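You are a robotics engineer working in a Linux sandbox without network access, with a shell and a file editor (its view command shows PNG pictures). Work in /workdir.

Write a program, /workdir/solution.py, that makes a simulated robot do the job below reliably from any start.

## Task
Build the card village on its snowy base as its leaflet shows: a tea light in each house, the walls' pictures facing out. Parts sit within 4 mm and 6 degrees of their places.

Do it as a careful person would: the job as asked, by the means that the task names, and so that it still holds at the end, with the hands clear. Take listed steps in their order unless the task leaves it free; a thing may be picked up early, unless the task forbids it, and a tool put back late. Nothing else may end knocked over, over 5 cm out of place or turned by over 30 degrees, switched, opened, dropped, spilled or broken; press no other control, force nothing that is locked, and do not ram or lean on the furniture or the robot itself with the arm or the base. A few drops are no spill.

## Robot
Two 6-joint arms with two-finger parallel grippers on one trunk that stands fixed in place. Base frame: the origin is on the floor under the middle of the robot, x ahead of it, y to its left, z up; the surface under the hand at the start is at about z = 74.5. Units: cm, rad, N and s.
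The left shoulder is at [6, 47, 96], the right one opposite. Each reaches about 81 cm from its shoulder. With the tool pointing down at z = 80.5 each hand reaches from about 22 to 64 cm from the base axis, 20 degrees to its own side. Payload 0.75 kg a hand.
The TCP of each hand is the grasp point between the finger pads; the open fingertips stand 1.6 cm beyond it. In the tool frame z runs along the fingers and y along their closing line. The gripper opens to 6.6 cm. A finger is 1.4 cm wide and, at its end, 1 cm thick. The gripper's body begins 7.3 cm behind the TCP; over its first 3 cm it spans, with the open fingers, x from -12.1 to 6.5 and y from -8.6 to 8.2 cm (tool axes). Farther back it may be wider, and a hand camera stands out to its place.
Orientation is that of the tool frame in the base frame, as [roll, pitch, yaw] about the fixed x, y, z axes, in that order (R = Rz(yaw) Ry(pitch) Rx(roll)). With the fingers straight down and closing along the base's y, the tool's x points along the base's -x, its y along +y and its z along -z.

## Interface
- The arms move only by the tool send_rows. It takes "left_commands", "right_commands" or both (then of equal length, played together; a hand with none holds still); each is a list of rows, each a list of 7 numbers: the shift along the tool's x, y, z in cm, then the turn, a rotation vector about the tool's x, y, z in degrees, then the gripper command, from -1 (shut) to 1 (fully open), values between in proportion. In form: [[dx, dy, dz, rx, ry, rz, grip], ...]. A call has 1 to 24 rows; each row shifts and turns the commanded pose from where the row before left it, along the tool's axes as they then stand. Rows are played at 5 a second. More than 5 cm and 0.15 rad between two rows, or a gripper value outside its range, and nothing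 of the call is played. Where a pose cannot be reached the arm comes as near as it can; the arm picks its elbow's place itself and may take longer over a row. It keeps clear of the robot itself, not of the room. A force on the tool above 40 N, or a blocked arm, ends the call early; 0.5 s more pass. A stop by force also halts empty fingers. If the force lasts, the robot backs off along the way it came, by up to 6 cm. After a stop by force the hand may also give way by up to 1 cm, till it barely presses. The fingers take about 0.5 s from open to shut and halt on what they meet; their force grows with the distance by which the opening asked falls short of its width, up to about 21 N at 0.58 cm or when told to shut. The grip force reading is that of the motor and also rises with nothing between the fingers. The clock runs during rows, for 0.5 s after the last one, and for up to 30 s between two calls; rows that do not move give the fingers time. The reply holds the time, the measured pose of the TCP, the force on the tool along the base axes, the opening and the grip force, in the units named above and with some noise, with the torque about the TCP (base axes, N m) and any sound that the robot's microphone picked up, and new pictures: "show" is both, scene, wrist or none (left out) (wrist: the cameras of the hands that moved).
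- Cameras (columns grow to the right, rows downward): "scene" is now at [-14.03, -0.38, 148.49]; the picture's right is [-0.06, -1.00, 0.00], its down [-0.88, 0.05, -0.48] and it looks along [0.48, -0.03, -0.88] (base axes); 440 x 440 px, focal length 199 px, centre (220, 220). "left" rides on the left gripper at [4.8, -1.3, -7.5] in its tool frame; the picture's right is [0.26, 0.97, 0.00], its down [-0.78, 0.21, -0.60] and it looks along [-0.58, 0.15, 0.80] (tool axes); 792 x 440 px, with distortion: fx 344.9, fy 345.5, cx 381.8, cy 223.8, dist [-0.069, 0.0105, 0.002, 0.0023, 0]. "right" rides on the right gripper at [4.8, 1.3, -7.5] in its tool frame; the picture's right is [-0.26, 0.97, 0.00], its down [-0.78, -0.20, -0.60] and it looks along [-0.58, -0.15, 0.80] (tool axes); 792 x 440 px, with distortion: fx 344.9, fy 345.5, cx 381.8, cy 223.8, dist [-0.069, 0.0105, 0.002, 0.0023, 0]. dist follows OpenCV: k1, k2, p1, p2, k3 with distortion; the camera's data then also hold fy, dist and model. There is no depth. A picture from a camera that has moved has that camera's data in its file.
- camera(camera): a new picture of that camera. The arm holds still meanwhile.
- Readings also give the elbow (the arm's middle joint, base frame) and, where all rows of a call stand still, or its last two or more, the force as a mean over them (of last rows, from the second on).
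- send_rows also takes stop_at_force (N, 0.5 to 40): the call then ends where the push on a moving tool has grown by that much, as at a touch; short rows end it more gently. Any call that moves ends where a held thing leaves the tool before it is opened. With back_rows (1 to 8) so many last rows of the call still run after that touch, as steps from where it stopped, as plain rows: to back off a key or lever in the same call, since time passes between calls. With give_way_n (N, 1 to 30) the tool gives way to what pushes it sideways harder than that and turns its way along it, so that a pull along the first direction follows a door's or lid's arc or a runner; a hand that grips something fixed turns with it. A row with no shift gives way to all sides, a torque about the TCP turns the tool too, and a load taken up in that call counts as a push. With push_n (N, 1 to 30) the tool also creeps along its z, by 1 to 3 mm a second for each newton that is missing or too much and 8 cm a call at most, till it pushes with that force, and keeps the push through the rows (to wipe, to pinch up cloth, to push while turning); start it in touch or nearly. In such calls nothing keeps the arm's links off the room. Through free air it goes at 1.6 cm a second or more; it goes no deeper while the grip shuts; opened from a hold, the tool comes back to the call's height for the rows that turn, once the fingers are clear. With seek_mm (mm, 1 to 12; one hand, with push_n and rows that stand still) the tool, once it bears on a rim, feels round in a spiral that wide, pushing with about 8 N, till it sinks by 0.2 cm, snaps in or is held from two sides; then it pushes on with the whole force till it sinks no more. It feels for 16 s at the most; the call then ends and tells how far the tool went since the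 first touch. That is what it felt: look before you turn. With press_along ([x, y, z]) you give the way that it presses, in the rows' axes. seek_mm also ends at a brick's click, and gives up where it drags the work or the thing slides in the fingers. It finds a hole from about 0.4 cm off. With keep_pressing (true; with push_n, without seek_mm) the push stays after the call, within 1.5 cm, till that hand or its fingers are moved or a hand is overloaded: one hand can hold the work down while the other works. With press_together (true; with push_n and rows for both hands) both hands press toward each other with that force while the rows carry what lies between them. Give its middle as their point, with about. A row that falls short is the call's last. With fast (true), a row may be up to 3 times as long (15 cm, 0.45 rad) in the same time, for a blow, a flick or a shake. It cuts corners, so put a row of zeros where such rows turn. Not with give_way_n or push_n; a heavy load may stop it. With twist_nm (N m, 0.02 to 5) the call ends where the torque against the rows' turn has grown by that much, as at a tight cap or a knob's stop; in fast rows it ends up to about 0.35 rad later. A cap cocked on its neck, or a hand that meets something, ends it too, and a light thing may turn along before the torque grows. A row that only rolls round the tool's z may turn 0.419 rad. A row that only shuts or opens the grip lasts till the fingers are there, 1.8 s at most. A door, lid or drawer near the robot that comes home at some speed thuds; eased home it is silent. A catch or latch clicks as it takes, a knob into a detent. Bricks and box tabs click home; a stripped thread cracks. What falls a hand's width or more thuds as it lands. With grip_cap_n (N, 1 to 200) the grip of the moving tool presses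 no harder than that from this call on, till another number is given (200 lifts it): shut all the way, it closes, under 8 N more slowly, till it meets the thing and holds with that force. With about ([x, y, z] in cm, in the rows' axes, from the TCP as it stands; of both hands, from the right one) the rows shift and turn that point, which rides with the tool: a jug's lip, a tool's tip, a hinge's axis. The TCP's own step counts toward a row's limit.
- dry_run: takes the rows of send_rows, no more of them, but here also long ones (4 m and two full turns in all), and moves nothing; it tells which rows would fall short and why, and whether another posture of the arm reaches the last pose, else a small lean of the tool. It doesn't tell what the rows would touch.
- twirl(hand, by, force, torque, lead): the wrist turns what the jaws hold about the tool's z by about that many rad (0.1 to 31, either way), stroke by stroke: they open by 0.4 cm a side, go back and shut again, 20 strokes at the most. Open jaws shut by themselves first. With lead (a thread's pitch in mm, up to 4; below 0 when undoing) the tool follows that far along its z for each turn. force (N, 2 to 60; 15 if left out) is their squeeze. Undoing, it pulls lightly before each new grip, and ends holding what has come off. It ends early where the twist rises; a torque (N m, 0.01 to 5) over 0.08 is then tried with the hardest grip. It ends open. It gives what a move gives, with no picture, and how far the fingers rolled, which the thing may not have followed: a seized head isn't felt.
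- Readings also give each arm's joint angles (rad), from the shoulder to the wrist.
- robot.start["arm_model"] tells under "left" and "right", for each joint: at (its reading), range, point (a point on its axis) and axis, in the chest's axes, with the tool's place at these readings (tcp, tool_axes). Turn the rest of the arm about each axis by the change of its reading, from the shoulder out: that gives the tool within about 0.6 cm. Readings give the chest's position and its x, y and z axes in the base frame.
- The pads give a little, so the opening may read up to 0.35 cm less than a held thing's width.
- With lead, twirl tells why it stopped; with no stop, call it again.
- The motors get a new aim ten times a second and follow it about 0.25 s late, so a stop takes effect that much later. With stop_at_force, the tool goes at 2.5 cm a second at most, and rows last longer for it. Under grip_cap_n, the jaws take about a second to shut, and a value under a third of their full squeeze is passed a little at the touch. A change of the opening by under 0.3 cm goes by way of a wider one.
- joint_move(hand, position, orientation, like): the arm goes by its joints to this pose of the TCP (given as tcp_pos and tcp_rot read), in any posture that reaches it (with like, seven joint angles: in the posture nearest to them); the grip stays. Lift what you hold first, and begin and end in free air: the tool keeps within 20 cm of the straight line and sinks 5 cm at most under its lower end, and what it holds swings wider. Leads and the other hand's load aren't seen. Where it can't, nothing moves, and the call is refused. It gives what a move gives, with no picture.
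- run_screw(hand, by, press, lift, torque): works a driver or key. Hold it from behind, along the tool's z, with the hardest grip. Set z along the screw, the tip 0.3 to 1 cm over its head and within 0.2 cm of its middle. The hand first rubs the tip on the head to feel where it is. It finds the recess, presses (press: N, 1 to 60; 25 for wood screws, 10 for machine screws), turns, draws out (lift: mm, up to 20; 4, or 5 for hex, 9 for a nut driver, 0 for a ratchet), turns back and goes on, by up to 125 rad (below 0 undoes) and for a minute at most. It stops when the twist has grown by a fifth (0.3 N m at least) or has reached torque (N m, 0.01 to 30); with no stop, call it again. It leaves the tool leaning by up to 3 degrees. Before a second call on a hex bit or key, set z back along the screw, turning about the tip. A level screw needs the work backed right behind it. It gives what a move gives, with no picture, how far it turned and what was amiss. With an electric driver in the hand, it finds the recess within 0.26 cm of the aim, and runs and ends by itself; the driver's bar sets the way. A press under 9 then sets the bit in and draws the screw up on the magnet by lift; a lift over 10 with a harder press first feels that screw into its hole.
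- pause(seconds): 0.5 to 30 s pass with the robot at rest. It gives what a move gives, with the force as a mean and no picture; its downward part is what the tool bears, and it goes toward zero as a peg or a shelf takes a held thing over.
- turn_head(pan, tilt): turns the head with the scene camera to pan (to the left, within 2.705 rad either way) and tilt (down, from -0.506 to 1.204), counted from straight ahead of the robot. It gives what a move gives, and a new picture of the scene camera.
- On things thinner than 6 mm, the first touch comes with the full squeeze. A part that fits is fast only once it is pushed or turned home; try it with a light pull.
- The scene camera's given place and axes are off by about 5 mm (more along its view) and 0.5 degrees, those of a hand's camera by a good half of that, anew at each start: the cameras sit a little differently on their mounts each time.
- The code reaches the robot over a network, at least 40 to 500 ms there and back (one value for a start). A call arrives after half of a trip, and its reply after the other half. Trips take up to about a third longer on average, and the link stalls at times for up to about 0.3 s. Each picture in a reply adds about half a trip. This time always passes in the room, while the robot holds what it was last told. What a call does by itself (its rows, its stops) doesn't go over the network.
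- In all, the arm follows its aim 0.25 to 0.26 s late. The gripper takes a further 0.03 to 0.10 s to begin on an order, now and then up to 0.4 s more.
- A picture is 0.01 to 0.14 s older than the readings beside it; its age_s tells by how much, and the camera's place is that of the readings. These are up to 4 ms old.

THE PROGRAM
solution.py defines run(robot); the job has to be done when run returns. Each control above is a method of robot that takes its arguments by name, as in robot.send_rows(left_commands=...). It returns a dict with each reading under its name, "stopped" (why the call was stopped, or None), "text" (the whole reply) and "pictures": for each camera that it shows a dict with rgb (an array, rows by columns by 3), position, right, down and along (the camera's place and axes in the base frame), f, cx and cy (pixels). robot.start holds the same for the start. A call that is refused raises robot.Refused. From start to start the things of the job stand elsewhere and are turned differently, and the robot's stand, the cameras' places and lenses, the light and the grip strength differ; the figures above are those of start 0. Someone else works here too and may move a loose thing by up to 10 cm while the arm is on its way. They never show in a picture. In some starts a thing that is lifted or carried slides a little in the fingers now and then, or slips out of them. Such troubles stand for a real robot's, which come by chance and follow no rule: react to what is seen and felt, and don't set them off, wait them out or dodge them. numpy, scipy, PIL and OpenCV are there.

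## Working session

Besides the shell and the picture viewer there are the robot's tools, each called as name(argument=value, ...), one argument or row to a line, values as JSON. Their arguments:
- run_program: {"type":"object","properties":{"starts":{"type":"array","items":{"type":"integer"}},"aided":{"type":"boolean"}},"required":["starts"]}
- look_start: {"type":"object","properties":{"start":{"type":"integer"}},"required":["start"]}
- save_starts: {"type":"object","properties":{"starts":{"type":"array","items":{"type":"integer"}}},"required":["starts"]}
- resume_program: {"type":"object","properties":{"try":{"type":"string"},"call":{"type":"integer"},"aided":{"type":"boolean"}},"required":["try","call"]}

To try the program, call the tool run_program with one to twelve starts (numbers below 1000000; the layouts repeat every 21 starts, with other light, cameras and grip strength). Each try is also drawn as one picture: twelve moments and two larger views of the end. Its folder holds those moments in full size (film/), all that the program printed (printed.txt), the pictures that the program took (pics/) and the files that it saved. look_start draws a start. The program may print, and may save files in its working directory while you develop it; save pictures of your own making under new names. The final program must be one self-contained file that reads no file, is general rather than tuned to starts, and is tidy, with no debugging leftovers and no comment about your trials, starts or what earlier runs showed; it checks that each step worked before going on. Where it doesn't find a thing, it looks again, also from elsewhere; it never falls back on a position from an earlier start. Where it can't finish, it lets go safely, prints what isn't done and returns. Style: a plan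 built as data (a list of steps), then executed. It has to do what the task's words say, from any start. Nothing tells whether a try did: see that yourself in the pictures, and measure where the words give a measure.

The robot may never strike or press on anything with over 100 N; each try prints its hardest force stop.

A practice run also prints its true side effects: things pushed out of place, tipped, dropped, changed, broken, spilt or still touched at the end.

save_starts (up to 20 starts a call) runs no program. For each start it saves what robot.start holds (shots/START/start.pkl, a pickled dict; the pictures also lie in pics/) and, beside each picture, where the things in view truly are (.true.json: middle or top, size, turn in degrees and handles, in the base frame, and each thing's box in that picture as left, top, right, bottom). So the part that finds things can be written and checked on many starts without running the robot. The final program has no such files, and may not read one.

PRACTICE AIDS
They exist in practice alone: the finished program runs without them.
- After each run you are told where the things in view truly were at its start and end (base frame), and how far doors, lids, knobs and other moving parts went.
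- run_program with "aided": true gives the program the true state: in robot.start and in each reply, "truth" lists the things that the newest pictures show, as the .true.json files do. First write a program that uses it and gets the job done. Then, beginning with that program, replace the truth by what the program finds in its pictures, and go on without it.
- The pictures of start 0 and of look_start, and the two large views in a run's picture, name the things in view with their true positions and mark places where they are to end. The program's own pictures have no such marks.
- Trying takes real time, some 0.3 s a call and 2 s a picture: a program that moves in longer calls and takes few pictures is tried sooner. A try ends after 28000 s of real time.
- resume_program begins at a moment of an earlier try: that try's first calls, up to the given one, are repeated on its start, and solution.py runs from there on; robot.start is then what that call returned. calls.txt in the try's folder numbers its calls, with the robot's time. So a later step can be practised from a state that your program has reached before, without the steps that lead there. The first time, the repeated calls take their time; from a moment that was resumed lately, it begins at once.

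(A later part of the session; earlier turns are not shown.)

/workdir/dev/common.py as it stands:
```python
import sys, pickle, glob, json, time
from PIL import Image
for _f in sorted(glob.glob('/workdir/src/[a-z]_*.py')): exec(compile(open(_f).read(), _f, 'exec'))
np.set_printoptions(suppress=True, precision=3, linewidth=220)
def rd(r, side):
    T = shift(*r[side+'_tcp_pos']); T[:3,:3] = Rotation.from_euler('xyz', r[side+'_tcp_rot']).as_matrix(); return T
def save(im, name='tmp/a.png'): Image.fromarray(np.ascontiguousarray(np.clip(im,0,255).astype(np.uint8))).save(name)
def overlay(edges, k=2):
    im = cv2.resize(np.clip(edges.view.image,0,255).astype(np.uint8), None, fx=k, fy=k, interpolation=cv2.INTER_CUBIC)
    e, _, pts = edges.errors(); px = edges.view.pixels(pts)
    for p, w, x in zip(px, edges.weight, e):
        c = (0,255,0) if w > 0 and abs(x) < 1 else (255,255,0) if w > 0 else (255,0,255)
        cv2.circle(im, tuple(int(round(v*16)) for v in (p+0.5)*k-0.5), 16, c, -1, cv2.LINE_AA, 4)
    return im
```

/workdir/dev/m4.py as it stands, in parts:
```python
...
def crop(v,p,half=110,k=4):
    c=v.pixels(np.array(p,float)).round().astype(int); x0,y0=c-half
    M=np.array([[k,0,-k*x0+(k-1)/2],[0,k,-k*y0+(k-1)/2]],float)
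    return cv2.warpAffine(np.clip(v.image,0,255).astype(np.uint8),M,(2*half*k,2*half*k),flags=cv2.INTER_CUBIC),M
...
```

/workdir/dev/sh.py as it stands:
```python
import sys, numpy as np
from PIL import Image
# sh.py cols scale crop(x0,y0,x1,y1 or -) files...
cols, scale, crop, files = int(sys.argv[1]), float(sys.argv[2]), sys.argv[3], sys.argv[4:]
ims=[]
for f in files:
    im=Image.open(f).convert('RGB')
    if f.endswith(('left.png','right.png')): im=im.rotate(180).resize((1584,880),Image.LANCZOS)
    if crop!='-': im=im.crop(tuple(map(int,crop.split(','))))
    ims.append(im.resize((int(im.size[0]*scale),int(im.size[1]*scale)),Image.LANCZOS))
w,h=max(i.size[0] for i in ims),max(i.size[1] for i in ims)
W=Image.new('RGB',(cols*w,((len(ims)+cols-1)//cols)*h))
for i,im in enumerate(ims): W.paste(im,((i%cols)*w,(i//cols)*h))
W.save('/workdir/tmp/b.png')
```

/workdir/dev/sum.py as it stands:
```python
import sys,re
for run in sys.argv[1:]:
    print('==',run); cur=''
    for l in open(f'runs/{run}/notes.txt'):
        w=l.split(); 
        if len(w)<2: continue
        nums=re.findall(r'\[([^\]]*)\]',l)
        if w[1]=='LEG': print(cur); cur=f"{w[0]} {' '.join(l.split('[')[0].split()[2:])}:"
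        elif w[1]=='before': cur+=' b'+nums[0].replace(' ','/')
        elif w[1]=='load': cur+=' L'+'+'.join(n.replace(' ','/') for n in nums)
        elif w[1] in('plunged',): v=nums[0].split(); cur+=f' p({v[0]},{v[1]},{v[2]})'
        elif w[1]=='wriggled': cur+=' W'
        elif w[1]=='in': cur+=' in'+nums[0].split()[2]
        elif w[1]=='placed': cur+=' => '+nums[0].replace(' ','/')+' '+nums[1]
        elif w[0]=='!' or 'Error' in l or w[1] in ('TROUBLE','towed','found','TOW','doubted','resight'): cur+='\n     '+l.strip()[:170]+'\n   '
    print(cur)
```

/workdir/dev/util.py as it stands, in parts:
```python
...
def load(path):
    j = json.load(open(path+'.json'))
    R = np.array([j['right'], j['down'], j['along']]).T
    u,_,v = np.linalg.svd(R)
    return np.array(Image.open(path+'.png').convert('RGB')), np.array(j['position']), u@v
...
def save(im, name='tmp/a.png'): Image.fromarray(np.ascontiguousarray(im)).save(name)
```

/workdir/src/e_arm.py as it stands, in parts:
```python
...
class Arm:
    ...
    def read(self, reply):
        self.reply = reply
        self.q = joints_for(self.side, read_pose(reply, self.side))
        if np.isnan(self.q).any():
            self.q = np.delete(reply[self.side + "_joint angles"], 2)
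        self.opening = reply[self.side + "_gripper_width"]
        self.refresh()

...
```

run_program(
  starts=[110,111,112,113,114,120,123,116],
)

```text
start 110: the program ran to its end; ended at 2322 s after 861 calls; force stops 0; side effects: none; picture: runs/023_start110/film.png
truly, at the start (base frame, cm): village base middle [38.2, -9.3, 75.4], turned 94.0 degrees; battery tea light middle [27.2, 17.5, 76.3], turned 132.0 degrees; snowy roof middle [41.1, 13.5, 77.5], turned -101.0 degrees; door wall middle [51.9, -10.2, 79.6], turned -90.0 degrees; gable wall middle [58.1, -3.8, 79.6], turned -90.0 degrees; window wall middle [51.9, 15.0, 78.0], turned -90.0 degrees; window wall middle [51.9, -27.0, 78.0], turned -90.0 degrees; battery tea light middle [38.6, -32.0, 76.3], turned 85.0 degrees; snowy roof middle [70.2, -22.1, 77.5], turned -103.0 degrees; door wall middle [58.1, 13.0, 80.6], turned -90.0 degrees; gable wall middle [58.1, -20.6, 80.6], turned -90.0 degrees; window wall middle [58.1, -12.2, 79.0], turned -90.0 degrees; window wall middle [51.9, -1.8, 79.0], turned -90.0 degrees; short fir half middle [51.9, 6.6, 78.5], turned -90.0 degrees; tall fir half middle [58.1, 4.6, 79.7], turned -90.0 degrees; short fir half middle [51.9, -18.6, 78.5], turned -90.0 degrees
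truly, at the end (base frame, cm): village base middle [38.2, -9.3, 75.4], turned 94.0 degrees; snowy roof middle [36.7, -4.5, 85.3], turned 94.0 degrees; door wall middle [40.3, -14.1, 79.6], turned 94.0 degrees; gable wall middle [34.4, -14.5, 79.6], turned -86.0 degrees; window wall middle [37.6, -17.2, 78.0], turned 4.0 degrees; snowy roof middle [37.4, -14.3, 83.3], turned -86.0 degrees; door wall middle [39.6, -4.3, 80.6], turned 94.0 degrees; gable wall middle [33.7, -4.8, 80.6], turned -86.0 degrees; window wall middle [36.3, -1.6, 79.0], turned -176.0 degrees; short fir half middle [39.5, 3.4, 78.5], turned -86.0 degrees; tall fir half middle [39.5, 3.3, 80.6], turned 4.0 degrees; short fir half middle [41.3, -21.7, 78.5], turned 94.0 degrees; tall fir half middle [41.3, -21.7, 80.6], turned -176.0 degrees; hook-backed envelope middle [37.2, -41.8, 75.9], turned -90.0 degrees; folded red t-shirt middle [45.2, 33.5, 77.6], turned -89.0 degrees; envelope rest middle [41.5, -41.8, 75.1], turned 0.0 degrees
The village is built.
calls 861 real 3164 pic 336 move 1959 cpu 521 MB 292

start 111: the program ran to its end; ended at 2462 s after 869 calls; force stops 0; side effects: none; picture: runs/023_start111/film.png
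truly, at the start (base frame, cm): village base middle [37.6, 1.0, 75.4], turned -100.0 degrees; battery tea light middle [29.3, 22.9, 76.3], turned 74.0 degrees; snowy roof middle [65.8, 14.2, 77.5], turned -151.0 degrees; door wall middle [50.3, -4.4, 79.6], turned -89.0 degrees; gable wall middle [56.4, 2.2, 79.6], turned -89.0 degrees; window wall middle [49.7, 20.8, 78.0], turned -89.0 degrees; window wall middle [50.7, -21.2, 78.0], turned -89.0 degrees; battery tea light middle [32.6, -29.9, 76.3], turned 80.0 degrees; snowy roof middle [41.5, -23.9, 77.5], turned -98.0 degrees; door wall middle [55.9, 19.0, 80.6], turned -89.0 degrees; gable wall middle [56.8, -14.6, 80.6], turned -89.0 degrees; window wall middle [56.6, -6.2, 79.0], turned -89.0 degrees; window wall middle [50.1, 4.0, 79.0], turned -89.0 degrees; short fir half middle [49.9, 12.4, 78.5], turned -89.0 degrees; tall fir half middle [56.2, 10.6, 79.7], turned -89.0 degrees; short fir half middle [50.5, -12.8, 78.5], turned -89.0 degrees
truly, at the end (base frame, cm): village base middle [37.5, 1.1, 75.4], turned -100.0 degrees; snowy roof middle [39.4, 5.7, 83.3], turned -100.0 degrees; door wall middle [36.6, 6.2, 79.6], turned -100.0 degrees; window wall middle [38.9, 2.8, 78.0], turned -10.0 degrees; snowy roof middle [37.7, -4.0, 85.3], turned 80.0 degrees; door wall middle [34.9, -3.4, 80.6], turned -100.0 degrees; short fir half middle [37.6, 13.8, 78.5], turned -100.0 degrees; tall fir half middle [37.6, 13.8, 80.6], turned -10.0 degrees; short fir half middle [33.0, -11.0, 78.5], turned -100.0 degrees; tall fir half middle [33.0, -11.0, 80.6], turned -10.0 degrees; hook-backed envelope middle [37.2, -36.8, 75.9], turned -90.0 degrees; envelope rest middle [41.5, -36.8, 75.1], turned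 0.0 degrees; folded red t-shirt middle [45.2, 38.5, 77.6], turned -89.0 degrees; hook-backed envelope middle [45.8, -36.8, 75.9], turned -90.0 degrees; folded red t-shirt middle [45.5, 38.9, 75.5], turned -91.0 degrees; scored flipbook cover middle [42.0, -48.0, 75.1], turned to 6.9 degrees (shut 90.0, open 0.0)
truly, parts that move: scored flipbook cover turns from 90 (shut) to 0 (open) degrees: 6.9 at the start, 6.9 to 6.9 on the way, 6.9 at the end
The village is built.
calls 869 real 3191 pic 366 move 2132 cpu 390 MB 294

start 112: the program ran to its end; ended at 2658 s after 926 calls; force stops 0; side effects: none; picture: runs/023_start112/film.png
truly, at the start (base frame, cm): village base middle [34.3, 1.3, 75.4], turned -83.0 degrees; battery tea light middle [31.0, 24.4, 76.3], turned -169.0 degrees; snowy roof middle [40.0, 26.5, 77.5], turned -94.0 degrees; door wall middle [51.1, 1.3, 79.6], turned -90.0 degrees; gable wall middle [57.4, 7.6, 79.6], turned -90.0 degrees; window wall middle [51.3, 26.5, 78.0], turned -90.0 degrees; window wall middle [51.1, -15.5, 78.0], turned -90.0 degrees; battery tea light middle [37.2, -24.9, 76.3], turned 11.0 degrees; snowy roof middle [72.2, -21.2, 77.5], turned -3.0 degrees; door wall middle [57.4, 24.4, 80.6], turned -90.0 degrees; gable wall middle [57.3, -9.2, 80.6], turned -90.0 degrees; window wall middle [57.3, -0.8, 79.0], turned -90.0 degrees; window wall middle [51.2, 9.7, 79.0], turned -90.0 degrees; short fir half middle [51.2, 18.1, 78.5], turned -90.0 degrees; tall fir half middle [57.4, 16.0, 79.7], turned -90.0 degrees; short fir half middle [51.1, -7.1, 78.5], turned -90.0 degrees
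truly, at the end (base frame, cm): village base middle [34.3, 1.4, 75.4], turned -83.0 degrees; snowy roof middle [35.0, 6.4, 83.3], turned 97.0 degrees; door wall middle [32.0, 6.0, 79.6], turned -84.0 degrees; snowy roof middle [36.2, -3.3, 85.3], turned 96.0 degrees; door wall middle [33.1, -3.7, 80.6], turned -84.0 degrees; gable wall middle [38.9, -3.0, 80.6], turned 97.0 degrees; window wall middle [35.6, -0.4, 79.0], turned -173.0 degrees; short fir half middle [30.6, 13.7, 78.5], turned -84.0 degrees; tall fir half middle [30.6, 13.7, 80.6], turned -173.0 degrees; short fir half middle [33.5, -11.4, 78.5], turned -83.0 degrees; tall fir half middle [33.6, -11.3, 80.6], turned 7.0 degrees; hook-backed envelope middle [37.1, -30.4, 75.9], turned -93.0 degrees; envelope rest middle [41.3, -32.4, 75.1], turned 2.0 degrees; folded red t-shirt middle [45.2, 43.5, 77.6], turned -89.0 degrees; hook-backed envelope middle [45.6, -32.1, 75.9], turned -88.0 degrees; scored flipbook cover middle [42.0, -43.0, 75.1], turned to 6.9 degrees (shut 90.0, open 0.0)
truly, parts that move: scored flipbook cover turns from 90 (shut) to 0 (open) degrees: 6.9 at the start, 6.9 to 6.9 on the way, 6.9 at the end
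Setback: no clear way for the right hand.
Setback: no clear way for the right hand.
The village is built.
calls 926 real 3395 pic 387 move 2192 cpu 456 MB 292

start 113: the program ran to its end; ended at 2555 s after 896 calls; force stops 0; side effects: none; picture: runs/023_start113/film.png
truly, at the start (base frame, cm): village base middle [40.4, -2.9, 75.4], turned 89.0 degrees; battery tea light middle [29.2, 14.7, 76.3], turned 36.0 degrees; snowy roof middle [39.9, 19.6, 77.5], turned -88.0 degrees; door wall middle [50.8, -3.9, 79.6], turned -89.0 degrees; gable wall middle [56.9, 2.7, 79.6], turned -89.0 degrees; window wall middle [50.3, 21.3, 78.0], turned -89.0 degrees; window wall middle [51.1, -20.7, 78.0], turned -89.0 degrees; battery tea light middle [29.4, -11.8, 76.3], turned -18.0 degrees; snowy roof middle [39.6, -25.9, 77.5], turned -82.0 degrees; door wall middle [56.6, 19.4, 80.6], turned -89.0 degrees; gable wall middle [57.2, -14.1, 80.6], turned -89.0 degrees; window wall middle [57.1, -5.7, 79.0], turned -89.0 degrees; window wall middle [50.7, 4.5, 79.0], turned -89.0 degrees; short fir half middle [50.5, 12.9, 78.5], turned -89.0 degrees; tall fir half middle [56.7, 11.1, 79.7], turned -89.0 degrees; short fir half middle [51.0, -12.3, 78.5], turned -89.0 degrees
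truly, at the end (base frame, cm): village base middle [40.4, -3.0, 75.4], turned 89.0 degrees; snowy roof middle [39.3, 1.9, 85.3], turned -91.0 degrees; gable wall middle [36.2, -7.9, 79.6], turned -90.0 degrees; snowy roof middle [39.0, -7.9, 83.3], turned -91.0 degrees; door wall middle [42.2, 1.9, 80.6], turned 89.0 degrees; gable wall middle [36.3, 2.0, 80.6], turned -91.0 degrees; window wall middle [39.2, -1.0, 79.0], turned -1.0 degrees; short fir half middle [42.7, 9.6, 78.5], turned -91.0 degrees; tall fir half middle [42.7, 9.7, 80.6], turned 0.0 degrees; short fir half middle [42.4, -15.6, 78.5], turned 89.0 degrees; tall fir half middle [42.4, -15.5, 80.6], turned -1.0 degrees; hook-backed envelope middle [37.2, -36.8, 75.9], turned -90.0 degrees; folded red t-shirt middle [45.2, 38.5, 77.6], turned -89.0 degrees; envelope rest middle [41.5, -36.8, 75.1], turned 0.0 degrees; hook-backed envelope middle [45.8, -36.8, 75.9], turned -90.0 degrees; folded red t-shirt middle [45.5, 38.9, 75.5], turned -91.0 degrees
Setback: the roof is not where it was.
The village is built.
calls 896 real 3206 pic 362 move 2136 cpu 402 MB 292

start 114: the program ran to its end; ended at 4985 s after 1480 calls; force stops 0; side effects: none; picture: runs/023_start114/film.png
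truly, at the start (base frame, cm): village base middle [38.8, 1.8, 75.4], turned -85.0 degrees; battery tea light middle [28.5, 25.2, 76.3], turned 40.0 degrees; snowy roof middle [39.4, 26.5, 77.5], turned 89.0 degrees; door wall middle [50.9, -2.4, 79.6], turned -91.0 degrees; gable wall middle [57.2, 3.9, 79.6], turned -91.0 degrees; window wall middle [51.1, 22.8, 78.0], turned -91.0 degrees; window wall middle [50.8, -19.2, 78.0], turned -91.0 degrees; battery tea light middle [30.0, -24.3, 76.3], turned 30.0 degrees; snowy roof middle [42.5, -21.0, 77.5], turned -101.0 degrees; door wall middle [57.3, 20.7, 80.6], turned -91.0 degrees; gable wall middle [57.0, -12.9, 80.6], turned -91.0 degrees; window wall middle [57.1, -4.5, 79.0], turned -91.0 degrees; window wall middle [51.0, 6.0, 79.0], turned -91.0 degrees; short fir half middle [51.1, 14.4, 78.5], turned -91.0 degrees; tall fir half middle [57.2, 12.3, 79.7], turned -91.0 degrees; short fir half middle [50.8, -10.8, 78.5], turned -91.0 degrees
truly, at the end (base frame, cm): village base middle [38.9, -1.5, 75.4], turned -84.0 degrees; snowy roof middle [39.4, 26.5, 77.5], turned 89.0 degrees; door wall middle [36.4, 3.2, 79.6], turned -84.0 degrees; gable wall middle [43.0, 3.8, 79.6], turned 96.0 degrees; battery tea light middle [40.5, -6.3, 77.8], turned -67.0 degrees; snowy roof middle [53.1, -41.6, 77.5], turned -151.0 degrees; door wall middle [30.5, -12.7, 75.4], turned -31.0 degrees; gable wall middle [43.5, -5.9, 80.6], turned 95.0 degrees; window wall middle [50.4, -19.5, 79.0], turned -91.0 degrees; window wall middle [40.3, -3.0, 79.0], turned -174.0 degrees; short fir half middle [50.9, 14.2, 78.5], turned -91.0 degrees; tall fir half middle [57.1, 12.1, 79.7], turned -91.0 degrees; short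 fir half middle [50.6, -11.0, 78.5], turned -91.0 degrees; tall fir half middle [56.6, -21.5, 79.7], turned -91.0 degrees; hook-backed envelope middle [37.2, -32.1, 75.9], turned -90.0 degrees; envelope rest middle [41.6, -32.3, 75.1], turned 0.0 degrees
Setback: the blue window sits askew.
Setback: the base is not where it was.
Setback: the roof is not to be found.
Setback: the roof is not to be found.
Setback: the roof is not to be found.
Setback: the roof is not to be found.
Setback: the roof is not to be found.
Setback: the roof is not to be found.
Setback: the roof is not to be found.
Setback: the roof is not to be found.
Setback: the roof is not to be found.
Setback: the roof is not to be found.
Setback: the roof is not to be found.
Setback: the roof is not to be found.
Setback: the roof is not to be found.
Setback: the roof is not to be found.
Setback: the roof is not to be found.
Setback: the roof is not to be found.
Setback: the roof is not to be found.
Setback: the roof is not to be found.
Setback: the roof is not to be found.
Setback: the roof is not to be found.
Setback: the roof is not to be found.
Setback: the roof is not to be found.
Setback: the roof is not to be found.
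Not done: the window on the blue side, the roof on the red side, the roof on the blue side, the short on the red side, the short on the blue side, the tall on the red side, the tall on the blue side, setting the blue window upright, setting the red door upright, setting the red gable upright.
calls 1480 real 6073 pic 534 move 4220 cpu 887 MB 293

start 120: the program ran to its end; ended at 2723 s after 969 calls; force stops 0; side effects: none; picture: runs/023_start120/film.png
truly, at the start (base frame, cm): village base middle [36.3, 8.3, 75.4], turned -91.0 degrees; battery tea light middle [33.4, 31.8, 76.3], turned -96.0 degrees; snowy roof middle [41.3, 30.7, 77.5], turned -96.0 degrees; door wall middle [51.8, 1.3, 79.6], turned -86.0 degrees; gable wall middle [57.6, 8.1, 79.6], turned -86.0 degrees; window wall middle [50.1, 26.4, 78.0], turned -86.0 degrees; window wall middle [53.0, -15.5, 78.0], turned -86.0 degrees; battery tea light middle [29.3, -13.5, 76.3], turned -83.0 degrees; snowy roof middle [41.5, -14.8, 77.5], turned -166.0 degrees; door wall middle [56.4, 24.8, 80.6], turned -86.0 degrees; gable wall middle [58.8, -8.7, 80.6], turned -86.0 degrees; window wall middle [58.2, -0.3, 79.0], turned -86.0 degrees; window wall middle [51.2, 9.6, 79.0], turned -86.0 degrees; short fir half middle [50.7, 18.0, 78.5], turned -86.0 degrees; tall fir half middle [57.0, 16.5, 79.7], turned -86.0 degrees; short fir half middle [52.4, -7.1, 78.5], turned -86.0 degrees
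truly, at the end (base frame, cm): village base middle [36.3, 8.3, 75.4], turned -91.0 degrees; snowy roof middle [37.5, 13.2, 83.3], turned 90.0 degrees; door wall middle [34.6, 13.2, 79.6], turned -90.0 degrees; gable wall middle [40.5, 13.2, 79.6], turned 89.0 degrees; window wall middle [37.6, 16.2, 78.0], turned 179.0 degrees; snowy roof middle [37.4, 3.5, 85.3], turned 89.0 degrees; door wall middle [34.5, 3.5, 80.6], turned -91.0 degrees; gable wall middle [40.3, 3.4, 80.6], turned 89.0 degrees; window wall middle [37.4, 6.4, 79.0], turned 179.0 degrees; short fir half middle [34.2, 20.9, 78.5], turned -91.0 degrees; tall fir half middle [34.2, 20.9, 80.6], turned -1.0 degrees; short fir half middle [33.9, -4.2, 78.5], turned -91.0 degrees; hook-backed envelope middle [37.2, -26.8, 75.9], turned -90.0 degrees; envelope rest middle [41.5, -26.8, 75.1], turned 0.0 degrees; scored flipbook cover middle [42.0, -38.0, 75.1], turned to 6.9 degrees (shut 90.0, open 0.0); scored flipbook pocket middle [34.1, -48.4, 75.1], turned to 20.0 degrees (shut 90.0, open 0.0)
truly, parts that move: scored flipbook cover turns from 90 (shut) to 0 (open) degrees: 6.9 at the start, 6.9 to 6.9 on the way, 6.9 at the end; scored flipbook pocket turns from 90 (shut) to 0 (open) degrees: 20 at the start, 20 to 20 on the way, 20 at the end
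The village is built.
calls 969 real 3674 pic 402 move 2240 cpu 632 MB 298

start 123: the program ran to its end; ended at 2579 s after 948 calls; force stops 0; side effects: none; picture: runs/023_start123/film.png
truly, at the start (base frame, cm): village base middle [35.1, 8.9, 75.4], turned -93.0 degrees; battery tea light middle [30.5, 31.1, 76.3], turned -85.0 degrees; snowy roof middle [42.2, 31.2, 77.5], turned -90.0 degrees; door wall middle [50.7, 2.3, 79.6], turned -91.0 degrees; gable wall middle [57.0, 8.6, 79.6], turned -91.0 degrees; window wall middle [51.2, 27.5, 78.0], turned -91.0 degrees; window wall middle [50.3, -14.5, 78.0], turned -91.0 degrees; battery tea light middle [38.5, -13.6, 76.3], turned -19.0 degrees; snowy roof middle [65.6, -7.4, 77.5], turned 101.0 degrees; door wall middle [57.4, 25.4, 80.6], turned -91.0 degrees; gable wall middle [56.7, -8.2, 80.6], turned -91.0 degrees; window wall middle [56.8, 0.2, 79.0], turned -91.0 degrees; window wall middle [50.9, 10.7, 79.0], turned -91.0 degrees; short fir half middle [51.0, 19.1, 78.5], turned -91.0 degrees; tall fir half middle [57.2, 17.0, 79.7], turned -91.0 degrees; short fir half middle [50.5, -6.1, 78.5], turned -91.0 degrees
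truly, at the end (base frame, cm): village base middle [35.1, 9.0, 75.4], turned -93.0 degrees; snowy roof middle [36.6, 13.9, 83.3], turned 87.0 degrees; door wall middle [33.6, 14.0, 79.6], turned -93.0 degrees; gable wall middle [39.5, 13.7, 79.6], turned 87.0 degrees; window wall middle [36.7, 16.8, 78.0], turned 177.0 degrees; snowy roof middle [36.0, 4.1, 85.3], turned 87.0 degrees; door wall middle [33.1, 4.3, 80.6], turned -93.0 degrees; gable wall middle [39.0, 4.0, 80.6], turned 87.0 degrees; window wall middle [36.2, 7.0, 79.0], turned 177.0 degrees; short fir half middle [33.5, 21.7, 78.5], turned -93.0 degrees; tall fir half middle [33.5, 21.7, 80.6], turned 177.0 degrees; short fir half middle [32.3, -3.4, 78.5], turned -93.0 degrees; tall fir half middle [32.3, -3.4, 80.6], turned -3.0 degrees; hook-backed envelope middle [37.2, -26.8, 75.9], turned -90.0 degrees; envelope rest middle [41.5, -26.8, 75.1], turned 0.0 degrees; scored flipbook cover middle [42.0, -38.0, 75.1], turned to 6.9 degrees (shut 90.0, open 0.0)
truly, parts that move: scored flipbook cover turns from 90 (shut) to 0 (open) degrees: 6.9 at the start, 6.9 to 6.9 on the way, 6.9 at the end
The village is built.
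calls 948 real 3372 pic 374 move 2228 cpu 454 MB 291

start 116: the program ran to its end; ended at 2581 s after 912 calls; force stops 0; side effects: none; picture: runs/023_start116/film.png
truly, at the start (base frame, cm): village base middle [37.6, 2.1, 75.4], turned -83.0 degrees; battery tea light middle [31.1, 28.0, 76.3], turned -90.0 degrees; snowy roof middle [40.5, 25.8, 77.5], turned -74.0 degrees; door wall middle [50.6, 1.0, 79.6], turned -88.0 degrees; gable wall middle [56.6, 7.5, 79.6], turned -88.0 degrees; window wall middle [49.9, 26.2, 78.0], turned -88.0 degrees; window wall middle [51.0, -15.8, 78.0], turned -88.0 degrees; battery tea light middle [63.9, -23.9, 76.3], turned 4.0 degrees; snowy roof middle [34.8, -21.9, 77.5], turned -56.0 degrees; door wall middle [56.1, 24.3, 80.6], turned -88.0 degrees; gable wall middle [57.0, -9.3, 80.6], turned -88.0 degrees; window wall middle [56.8, -0.9, 79.0], turned -88.0 degrees; window wall middle [50.3, 9.4, 79.0], turned -88.0 degrees; short fir half middle [50.1, 17.8, 78.5], turned -88.0 degrees; tall fir half middle [56.4, 15.9, 79.7], turned -88.0 degrees; short fir half middle [50.8, -7.4, 78.5], turned -88.0 degrees
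truly, at the end (base frame, cm): village base middle [37.5, 2.1, 75.4], turned -83.0 degrees; snowy roof middle [38.1, 7.1, 83.3], turned 97.0 degrees; door wall middle [35.2, 6.7, 79.6], turned -82.0 degrees; gable wall middle [41.0, 7.5, 79.6], turned 98.0 degrees; snowy roof middle [39.5, -2.6, 85.3], turned 97.0 degrees; door wall middle [36.5, -3.0, 80.6], turned -82.0 degrees; gable wall middle [42.3, -2.2, 80.6], turned 98.0 degrees; window wall middle [38.9, 0.4, 79.0], turned -172.0 degrees; short fir half middle [33.7, 14.3, 78.5], turned -83.0 degrees; tall fir half middle [33.8, 14.3, 80.6], turned 7.0 degrees; short fir half middle [37.0, -10.6, 78.5], turned -83.0 degrees; tall fir half middle [37.0, -10.6, 80.6], turned -173.0 degrees; hook-backed envelope middle [37.2, -31.8, 75.9], turned -90.0 degrees; envelope rest middle [41.5, -31.8, 75.1], turned 0.0 degrees; folded red t-shirt middle [45.2, 43.5, 77.6], turned -89.0 degrees; hook-backed envelope middle [45.8, -31.8, 75.9], turned -90.0 degrees
The village is built.
calls 912 real 3606 pic 378 move 2211 cpu 626 MB 291
```

```bash
cd /workdir; python dev/sum.py 023_start114 | cut -c1-200 | head -60
```

```text
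== 023_start114

96 light right: b48/48 L45/48+34/46 p(0.05,-0.05,0.03) L46/48+43/48 in0.04 => 89/96 -0.00 -0.01 0.03 0.16 -0.00 0.00
118 light left: b48/48 L37/48+43/46 p(0.11,0.08,0.08) L46/48+45/46 in0.06 => 93/96 0.08 0.04 0.06 -1.52 0.01 0.00
147 blue door left: b43/43 L37/37+203/207 p(-0.12,-0.02,0.55) L37/37+181/189 in-0.00 => 244/248 -0.04 -0.02 -0.02 5.45 -0.01 0.04
184 red door right: b37/40 L20/21+127/142 p(0.05,-0.04,0.27) L19/21+107/125 in-0.01 => 165/188 -0.02 -0.02 -0.02 5.30 0.01 0.21
222 blue gable right: b36/40 L18/21+108/148 p(0.04,-0.08,0.32) L19/21+90/134 in-0.03 => 169/212 -0.04 -0.01 -0.03 3.20 -0.02 0.16
250 blue gable right: b6/40 L34/45+119/146 p(-0.06,0.07,0.25) L40/45+105/131 in-0.01 => 175/212 -0.02 -0.04 -0.00 5.32 0.04 -0.10
282 red gable left: b31/38 L17/19+99/131 p(-0.15,-0.11,0.40) L16/19+76/113 in-0.02 => 160/186 0.08 0.02 -0.02 0.22 0.01 -0.18
310 red gable left: b40/40 L15/16+109/121 p(0.05,0.03,0.30) L16/16+90/104 in-0.03 => 168/184 0.01 -0.03 -0.02 5.28 -0.03 0.08
347 red window left: b23/24 L18/23+22/22 L17/21+24/32 p(0.05,-0.06,0.25) L17/21+12/27 in-0.08 => 49/62 0.03 -0.02 -0.02 -0.13 0.01 0.07
393 red window right: b24/36 L27/33+14/22 L23/33+21/35 p(-0.00,-0.08,0.55)
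     429 resight red window 24 51 61.20 [0.00 0.00 0.00 0.00 0.00 0.00]
    L15/22+9/29 in0.01 => 51/67 -0.00 -0.01 -0.02 -0.11 -0.02 -0.09
449 blue window left: b48/51 L26/32+163/193 p(-0.11,-0.06,0.60) L31/32+154/175 in-0.02 => 238/264 -0.04 0.02 -0.02 0.28 0.02 0.05
486 blue window left: b31/41 L27/33+171/193 L23/32+174/190 p(0.06,-0.09,0.34) L19/33+136/172 in-0.02 => 214/252 0.05 -0.02 -0.03 0.10 0.04 0.09
541 blue window right: b36/46 L22/22+177/187 p(0.09,-0.10,0.61) L20/22+149/171 in-0.01 => 225/262 0.08 0.00 -0.03 0.09 0.08 0.04
569 blue window right: b30/31 L34/39+69/110 L21/37+33/54 p(-0.15,-0.10,0.62) W L15/29+26/34 in-0.02 => 4/72 -0.00 -0.02 -0.00 5.13 -0.00 -0.06
     603 resight blue window 4 72 82 [-0.26 0.06 -0.26 3.42 2.59 0.23]
   
     603 TROUBLE the blue window sits askew
   
607 blue window right: b4/27
     628 doubted base 374 2016
   
     628 doubted roof 5 113
    L38/43+28/60
     628 TROUBLE the base is not where it was
   
     636 found base [3.30 0.01 -0.01 0.01 -0.00 -0.01]
   
     672 TROUBLE the roof is not to be found
   
     705 TROUBLE the roof is not to be found
   
     740 TROUBLE the roof is not to be found
   
     777 TROUBLE the roof is not to be found
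   
     815 TROUBLE the roof is not to be found
   
     850 TROUBLE the roof is not to be found
   
     882 TROUBLE the roof is not to be found
   
     918 TROUBLE the roof is not to be found
   
     953 TROUBLE the roof is not to be found
   
     985 TROUBLE the roof is not to be found
   
     1018 TROUBLE the roof is not to be found
   
     1055 TROUBLE the roof is not to be found
   
     1089 TROUBLE the roof is not to be found
   
     1124 TROUBLE the roof is not to be found
   
     1161 TROUBLE the roof is not to be found
```

View /workdir/runs/023_start114/film.png

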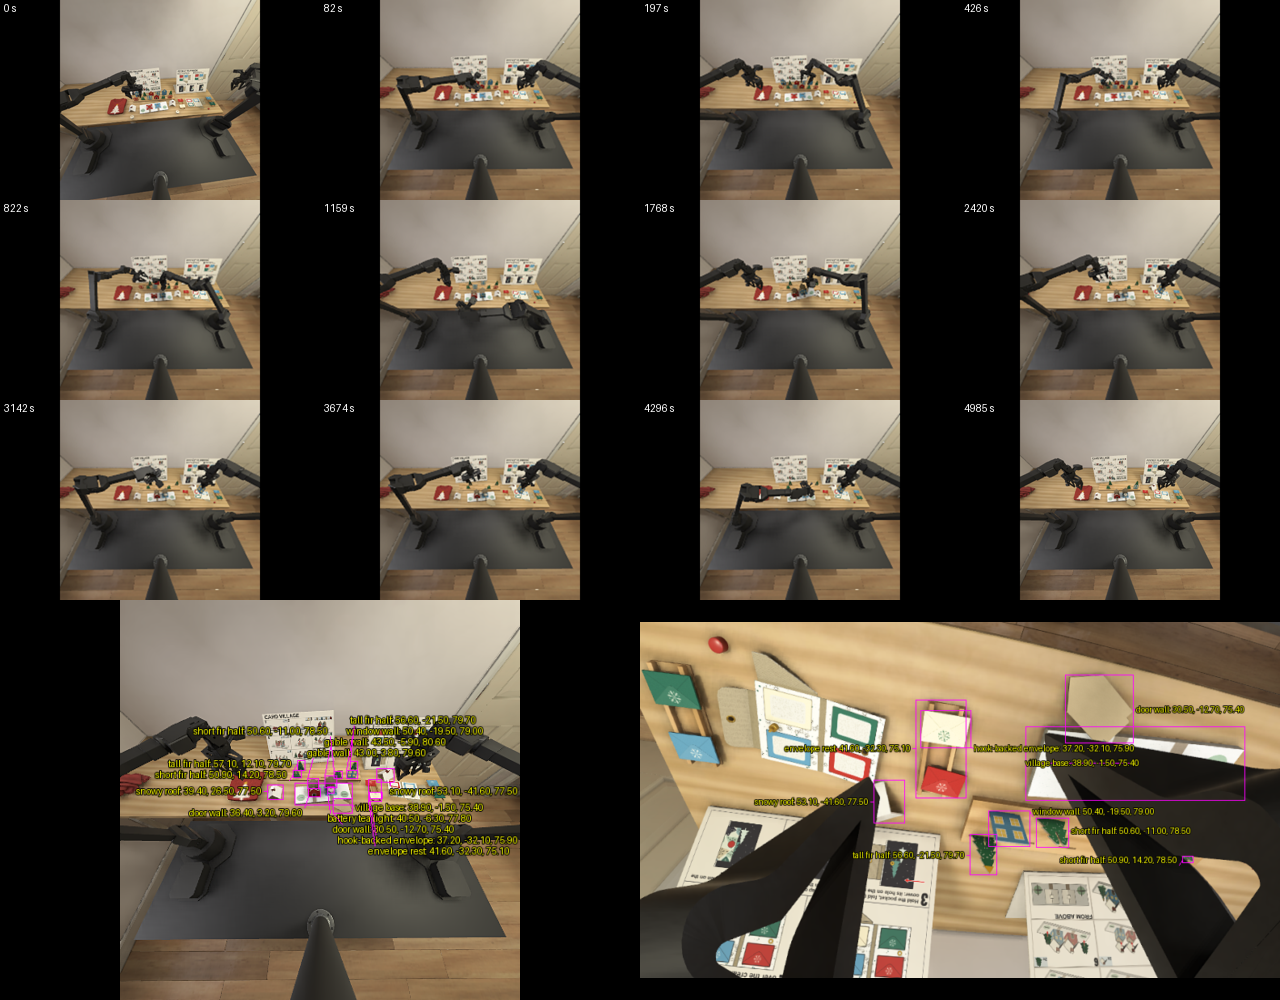

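```bash
cd /workdir; sed -n '/^569 LEG/,/^636 /p' runs/023_start114/notes.txt | grep -v candidate | cut -c1-190 | head -70; cd runs/023_start114; ls o0{59,60,61,62}*; cd ../..; python dev/sh.py 2 0.5 - $(ls runs/023_start114/o0{59[5-9],60,61,62}*  | head -8)
```

```text
569 LEG blue window right [-0.00 0.00 -6.60 0.00 0.00 0.00]
578 leans red-window:-0.1 blue-window:0.1 red-door:5.5 red-window:0.1 blue-door:5.5 red-gable:5.5 blue-gable:5.4
578 before blue window [30 31] 3.60
580 shut 0.19 [0.01 0.01 0.03 -0.16 0.05 -0.24]
581 lifted [-0.03 0.01 -0.09 0.01 0.02 -0.05] 0.09
589 leans red-window:-0.5 blue-window:0.1 red-door:5.8 red-window:0.4 blue-door:5.6 red-gable:5.4 blue-gable:5.4
589 load [34 39] [69 110] 0.19
589 hover [0.11 0.14 -0.26 -0.41 -0.39 0.66] hold [0.10 0.01 0.04 -0.15 -0.14 0.42]
590 way [0.02 0.19 0.18 0.29 -0.38 0.15] 0.14
592 way [0.07 0.06 -0.14 0.22 -0.12 -0.03] 0.09
593 leans red-window:-0.5 blue-window:-0.2 red-door:5.8 red-window:0.6 blue-door:5.5 red-gable:5.4 blue-gable:5.4
593 load [21 37] [33 54] 0.19
594 way [0.00 0.15 -0.00 0.27 -0.24 0.12] 0.19
594 settled 0.80 [0.00 0.15 1.25 0.27 -0.24 0.12]
595 plunged [-0.15 -0.10 0.62 0.11 0.34 0.08] 0.35
596 sunk [-0.00 -0.05 0.51 0.05 0.34 0.08] 0.64
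597 wriggled [0.04 -0.05 -0.02 -0.08 0.35 0.44] 0.23
598 leans red-window:-0.5 blue-window:-0.2 red-door:5.8 red-window:0.7 blue-door:5.5 red-gable:5.4 blue-gable:5.4
598 load [15 29] [26 34] 0.22
598 in [0.08 -0.03 -0.02 0.08 0.33 0.61]
598 down [0.08 -0.03 -0.02 0.08 0.33 0.61] 0.24
600 pinched blue window 0 0.96 [-0.07 -0.09 0.08 -0.07 0.56 -0.49] 0.42
603 leans red-window:-0.5 blue-window:-0.2 red-door:5.8 red-window:0.5 blue-door:5.5 red-gable:5.4 blue-window:5.1 blue-gable:5.4?
603 placed [4 72] [-0.00 -0.02 -0.00 5.13 -0.00 -0.06]
603 resight blue window 4 72 82 [-0.26 0.06 -0.26 3.42 2.59 0.23]
603 TROUBLE the blue window sits askew
  @work  @advance  @deliver  @deliver  @carry  @put  @check_placed
607 leans red-window:-0.5 blue-window:-0.2 red-door:5.4 red-window:0.5 blue-door:5.6 red-gable:5.5 blue-window:0.0 blue-gable:5.5
607 examined blue gable [134 156]
607 schedule ['blue window:1.0']
607 LEG blue window right [-0.00 0.00 -6.60 -0.00 -0.00 -180.00]
617 leans red-window:-0.5 blue-window:-0.2 red-door:5.4 red-window:0.6 blue-door:5.6 red-gable:5.4 blue-window:0.0 blue-gable:5.4
617 before blue window [4 27] 3.60
619 shut 0.20 [0.14 -0.00 0.01 -0.03 0.34 -0.41]
620 lifted [-0.20 -0.15 -0.57 -0.16 0.12 0.11] 0.61
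621 lifted [-0.26 -0.45 -0.83 -1.03 0.51 0.06] 0.90
622 lifted [0.16 -0.09 -0.04 -0.00 0.04 -0.29] 0.21
628 doubted base 374 2016
628 doubted roof 5 113
628 leans red-window:-0.5 blue-window:-0.2? red-door:5.4 red-window:0.6 blue-door:5.6? red-gable:5.4 blue-gable:5.4?
628 load [38 43] [28 60] 0.20
628 TROUBLE the base is not where it was
  @work  @advance  @deliver  @deliver  @carry  @put  @check_load
636 leans red-window:-0.5 blue-window:-0.2? red-door:5.4 red-window:0.6 blue-door:5.6? red-gable:5.4 blue-gable:5.4?
o0593_0.jpg
o0593_1.jpg
o0598_0.jpg
o0598_1.jpg
o0603_0.jpg
o0603_1.jpg
o0607_0.jpg
o0617_0.jpg
o0628_0.jpg
o0628_1.jpg
```

View /workdir/tmp/b.png

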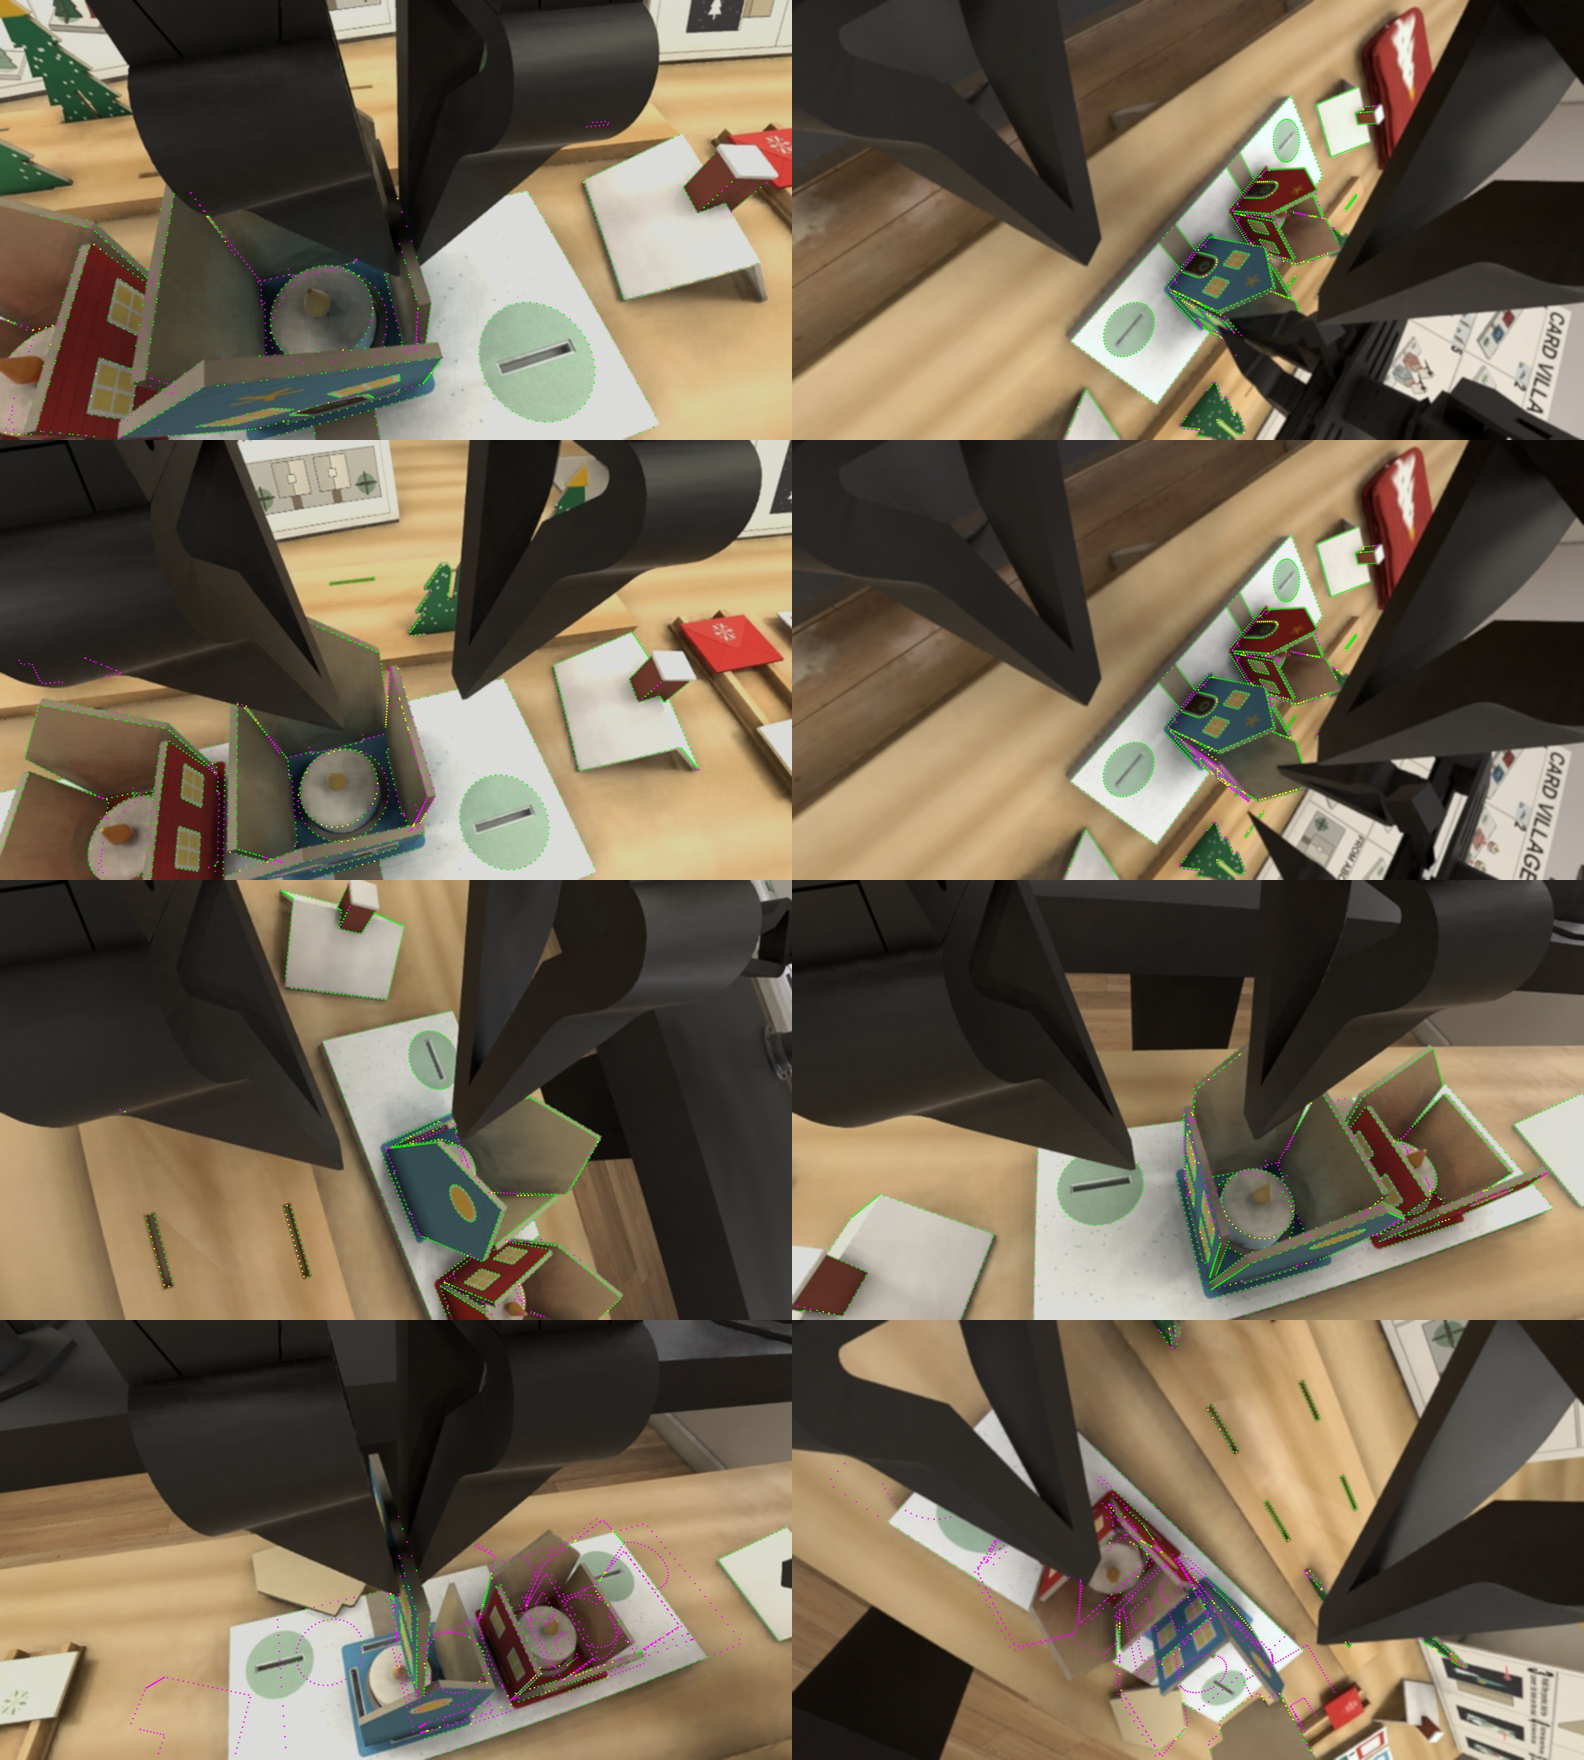

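```bash
cd /workdir; grep -E '^ *(61[7-9]|62[0-9])\b' runs/023_start114/calls.txt | cut -c1-260; cat > dev/g4.py <<'EOF'
exec(open('dev/common.py').read())
run,n0,n1=sys.argv[1],int(sys.argv[2]),int(sys.argv[3])
L=pickle.load(open(f'runs/{run}/log.pkl','rb'))
for n,name,kw,r in L:
    if n0<=n<=n1:
        side=kw.get('hand') or ('left' if 'left_commands' in kw else 'right')
        print(n,name,side,len(kw.get(side+'_commands',[])),r['clock'],r[side+'_tcp_pos'],r[side+'_joint angles'],r[side+'_force'],np.round(kw.get('position',0),2),r['stopped'])
EOF
python dev/g4.py 023_start114 617 629
```

```text
617 1757.3 s send_rows
618 1761.3 s send_rows
619 1762.8 s send_rows
620 1764.9 s send_rows
621 1768.1 s send_rows
622 1769.8 s send_rows
623 1770.7 s joint_move
624 1773.7 s send_rows
625 1776.2 s joint_move
626 1782.0 s send_rows
627 1785.5 s send_rows
628 1786.4 s send_rows
629 1789.4 s joint_move
617 send_rows right 1 1757.3 [41.13, -8.08, 87.11] [0.771, 0.656, 0.0, 1.232, 0.183, 1.218, -2.505] [-5.9, -6.2, -0.3] 0 None
618 send_rows right 10 1761.3 [41.09, -7.27, 82.36] [0.782, 0.735, 0.0, 1.255, 0.195, 1.11, -2.517] [0.8, 0.5, 2.5] 0 None
619 send_rows right 3 1762.8 [41.04, -7.3, 82.35] [0.782, 0.737, 0.0, 1.257, 0.194, 1.11, -2.517] [0.6, -1.4, 4.7] 0 None
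620 send_rows right 7 1764.9 [40.87, -7.84, 84.96] [0.775, 0.686, 0.0, 1.255, 0.194, 1.171, -2.512] [2.5, 3.7, -7.3] 0 None
621 send_rows right 12 1768.1 [41.11, -8.71, 89.61] [0.763, 0.627, 0.0, 1.199, 0.18, 1.3, -2.501] [0.7, 1.0, -7.6] 0 None
622 send_rows right 5 1769.8 [41.58, -8.75, 91.79] [0.752, 0.606, 0.0, 1.162, 0.187, 1.34, -2.499] [0.0, 0.0, -4.0] 0 None
623 joint_move right 0 1770.7 [41.61, -8.72, 92.05] [0.752, 0.6, 0.0, 1.162, 0.187, 1.34, -2.501] [2.1, 3.2, -3.1] [41.9  -8.48 94.29] None
624 send_rows right 11 1773.7 [40.84, -6.65, 91.98] [0.845, 0.702, 0.0, 0.974, 0.037, 1.489, -2.374] [-7.3, -9.9, -1.2] 0 None
625 joint_move left 0 1776.2 [28.0, 33.5, 104.67] [0.6, -0.33, 0.0, 1.958, -0.065, 1.518, 0.173] [0.0, 0.0, -0.1] [ 28.12  33.45 105.12] None
626 send_rows left 24 1782.0 [39.08, 13.63, 95.64] [0.504, 0.471, 0.0, 1.426, 0.731, 1.44, 0.489] [-7.1, 3.4, 0.3] 0 None
627 send_rows left 14 1785.5 [44.79, 8.15, 89.64] [0.464, 0.82, 0.0, 1.185, 1.073, 1.414, 0.632] [-9.0, 3.4, 1.5] 0 None
628 send_rows left 1 1786.4 [44.82, 8.14, 89.65] [0.464, 0.82, 0.0, 1.183, 1.073, 1.414, 0.634] [-9.0, 3.6, 1.0] 0 None
629 joint_move right 0 1789.4 [40.76, -6.46, 92.0] [0.85, 0.71, 0.0, 0.958, 0.03, 1.499, -2.368] [-5.5, -6.5, 0.2] [40.86 -6.07 93.02] None
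```

```bash
cd /workdir; python - <<'EOF'
from PIL import Image
r='runs/023_start114/'
ims=[Image.open(r+'o0603_0.jpg').crop((640,380,1000,820)),Image.open(r+'o0603_1.jpg').crop((700,440,1060,880)),Image.open(r+'o0617_0.jpg').crop((700,380,1060,820))]
W=Image.new('RGB',(1620,660))
for i,im in enumerate(ims): W.paste(im.resize((540,660),Image.LANCZOS),(540*i,0))
W.save('tmp/b.png')
EOF
python dev/l1.py 023_start114 598 617; ls runs/023_start114/film runs/023_start114/pics | head -30 | tr '\n' ' '
```

```text
598 rl bwi:00.3(21/6) rd:+5.8(78/32) rwi:00.7(103/16) bd:+5.5(183/27) rg:+5.4(21/10)
603 rl rwo:00.6(17/5) bwi:00.2(27/7) rd:+5.8(77/35) rwi:00.5(109/30) bd:+5.5(117/27) rg:+5.4(41/16) bwo:+5.2(50/8) bg:+5.5(23/12)
607 r bwi:00.3(14/3) rd:+5.5(19/4) rwi:00.5(74/13) bd:+5.6(29/2) rg:+5.5(30/6) bg:+5.5(75/19)
617 r rwo:00.6(21/9) bwi:00.3(16/7) rd:+5.5(21/3) rwi:00.6(49/7) bd:+5.7(9/4) rg:+5.4(53/7) bwo:00.2(18/17) bg:+5.4(77/11)
runs/023_start114/film: 00_0s.png 01_82s.png 02_197s.png 03_426s.png 04_822s.png 05_1159s.png 06_1768s.png 07_2420s.png 08_3142s.png 09_3674s.png 10_4296s.png 11_4985s.png  runs/023_start114/pics: 000_left.json 000_left.png 000_right.json 000_right.png 000_scene.json 000_scene.png 010_scene.json 010_scene.png 016_left.json 016_left.png 024_left.json 024_left.png 030_left.json 030_left.png 036_left.json 
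```

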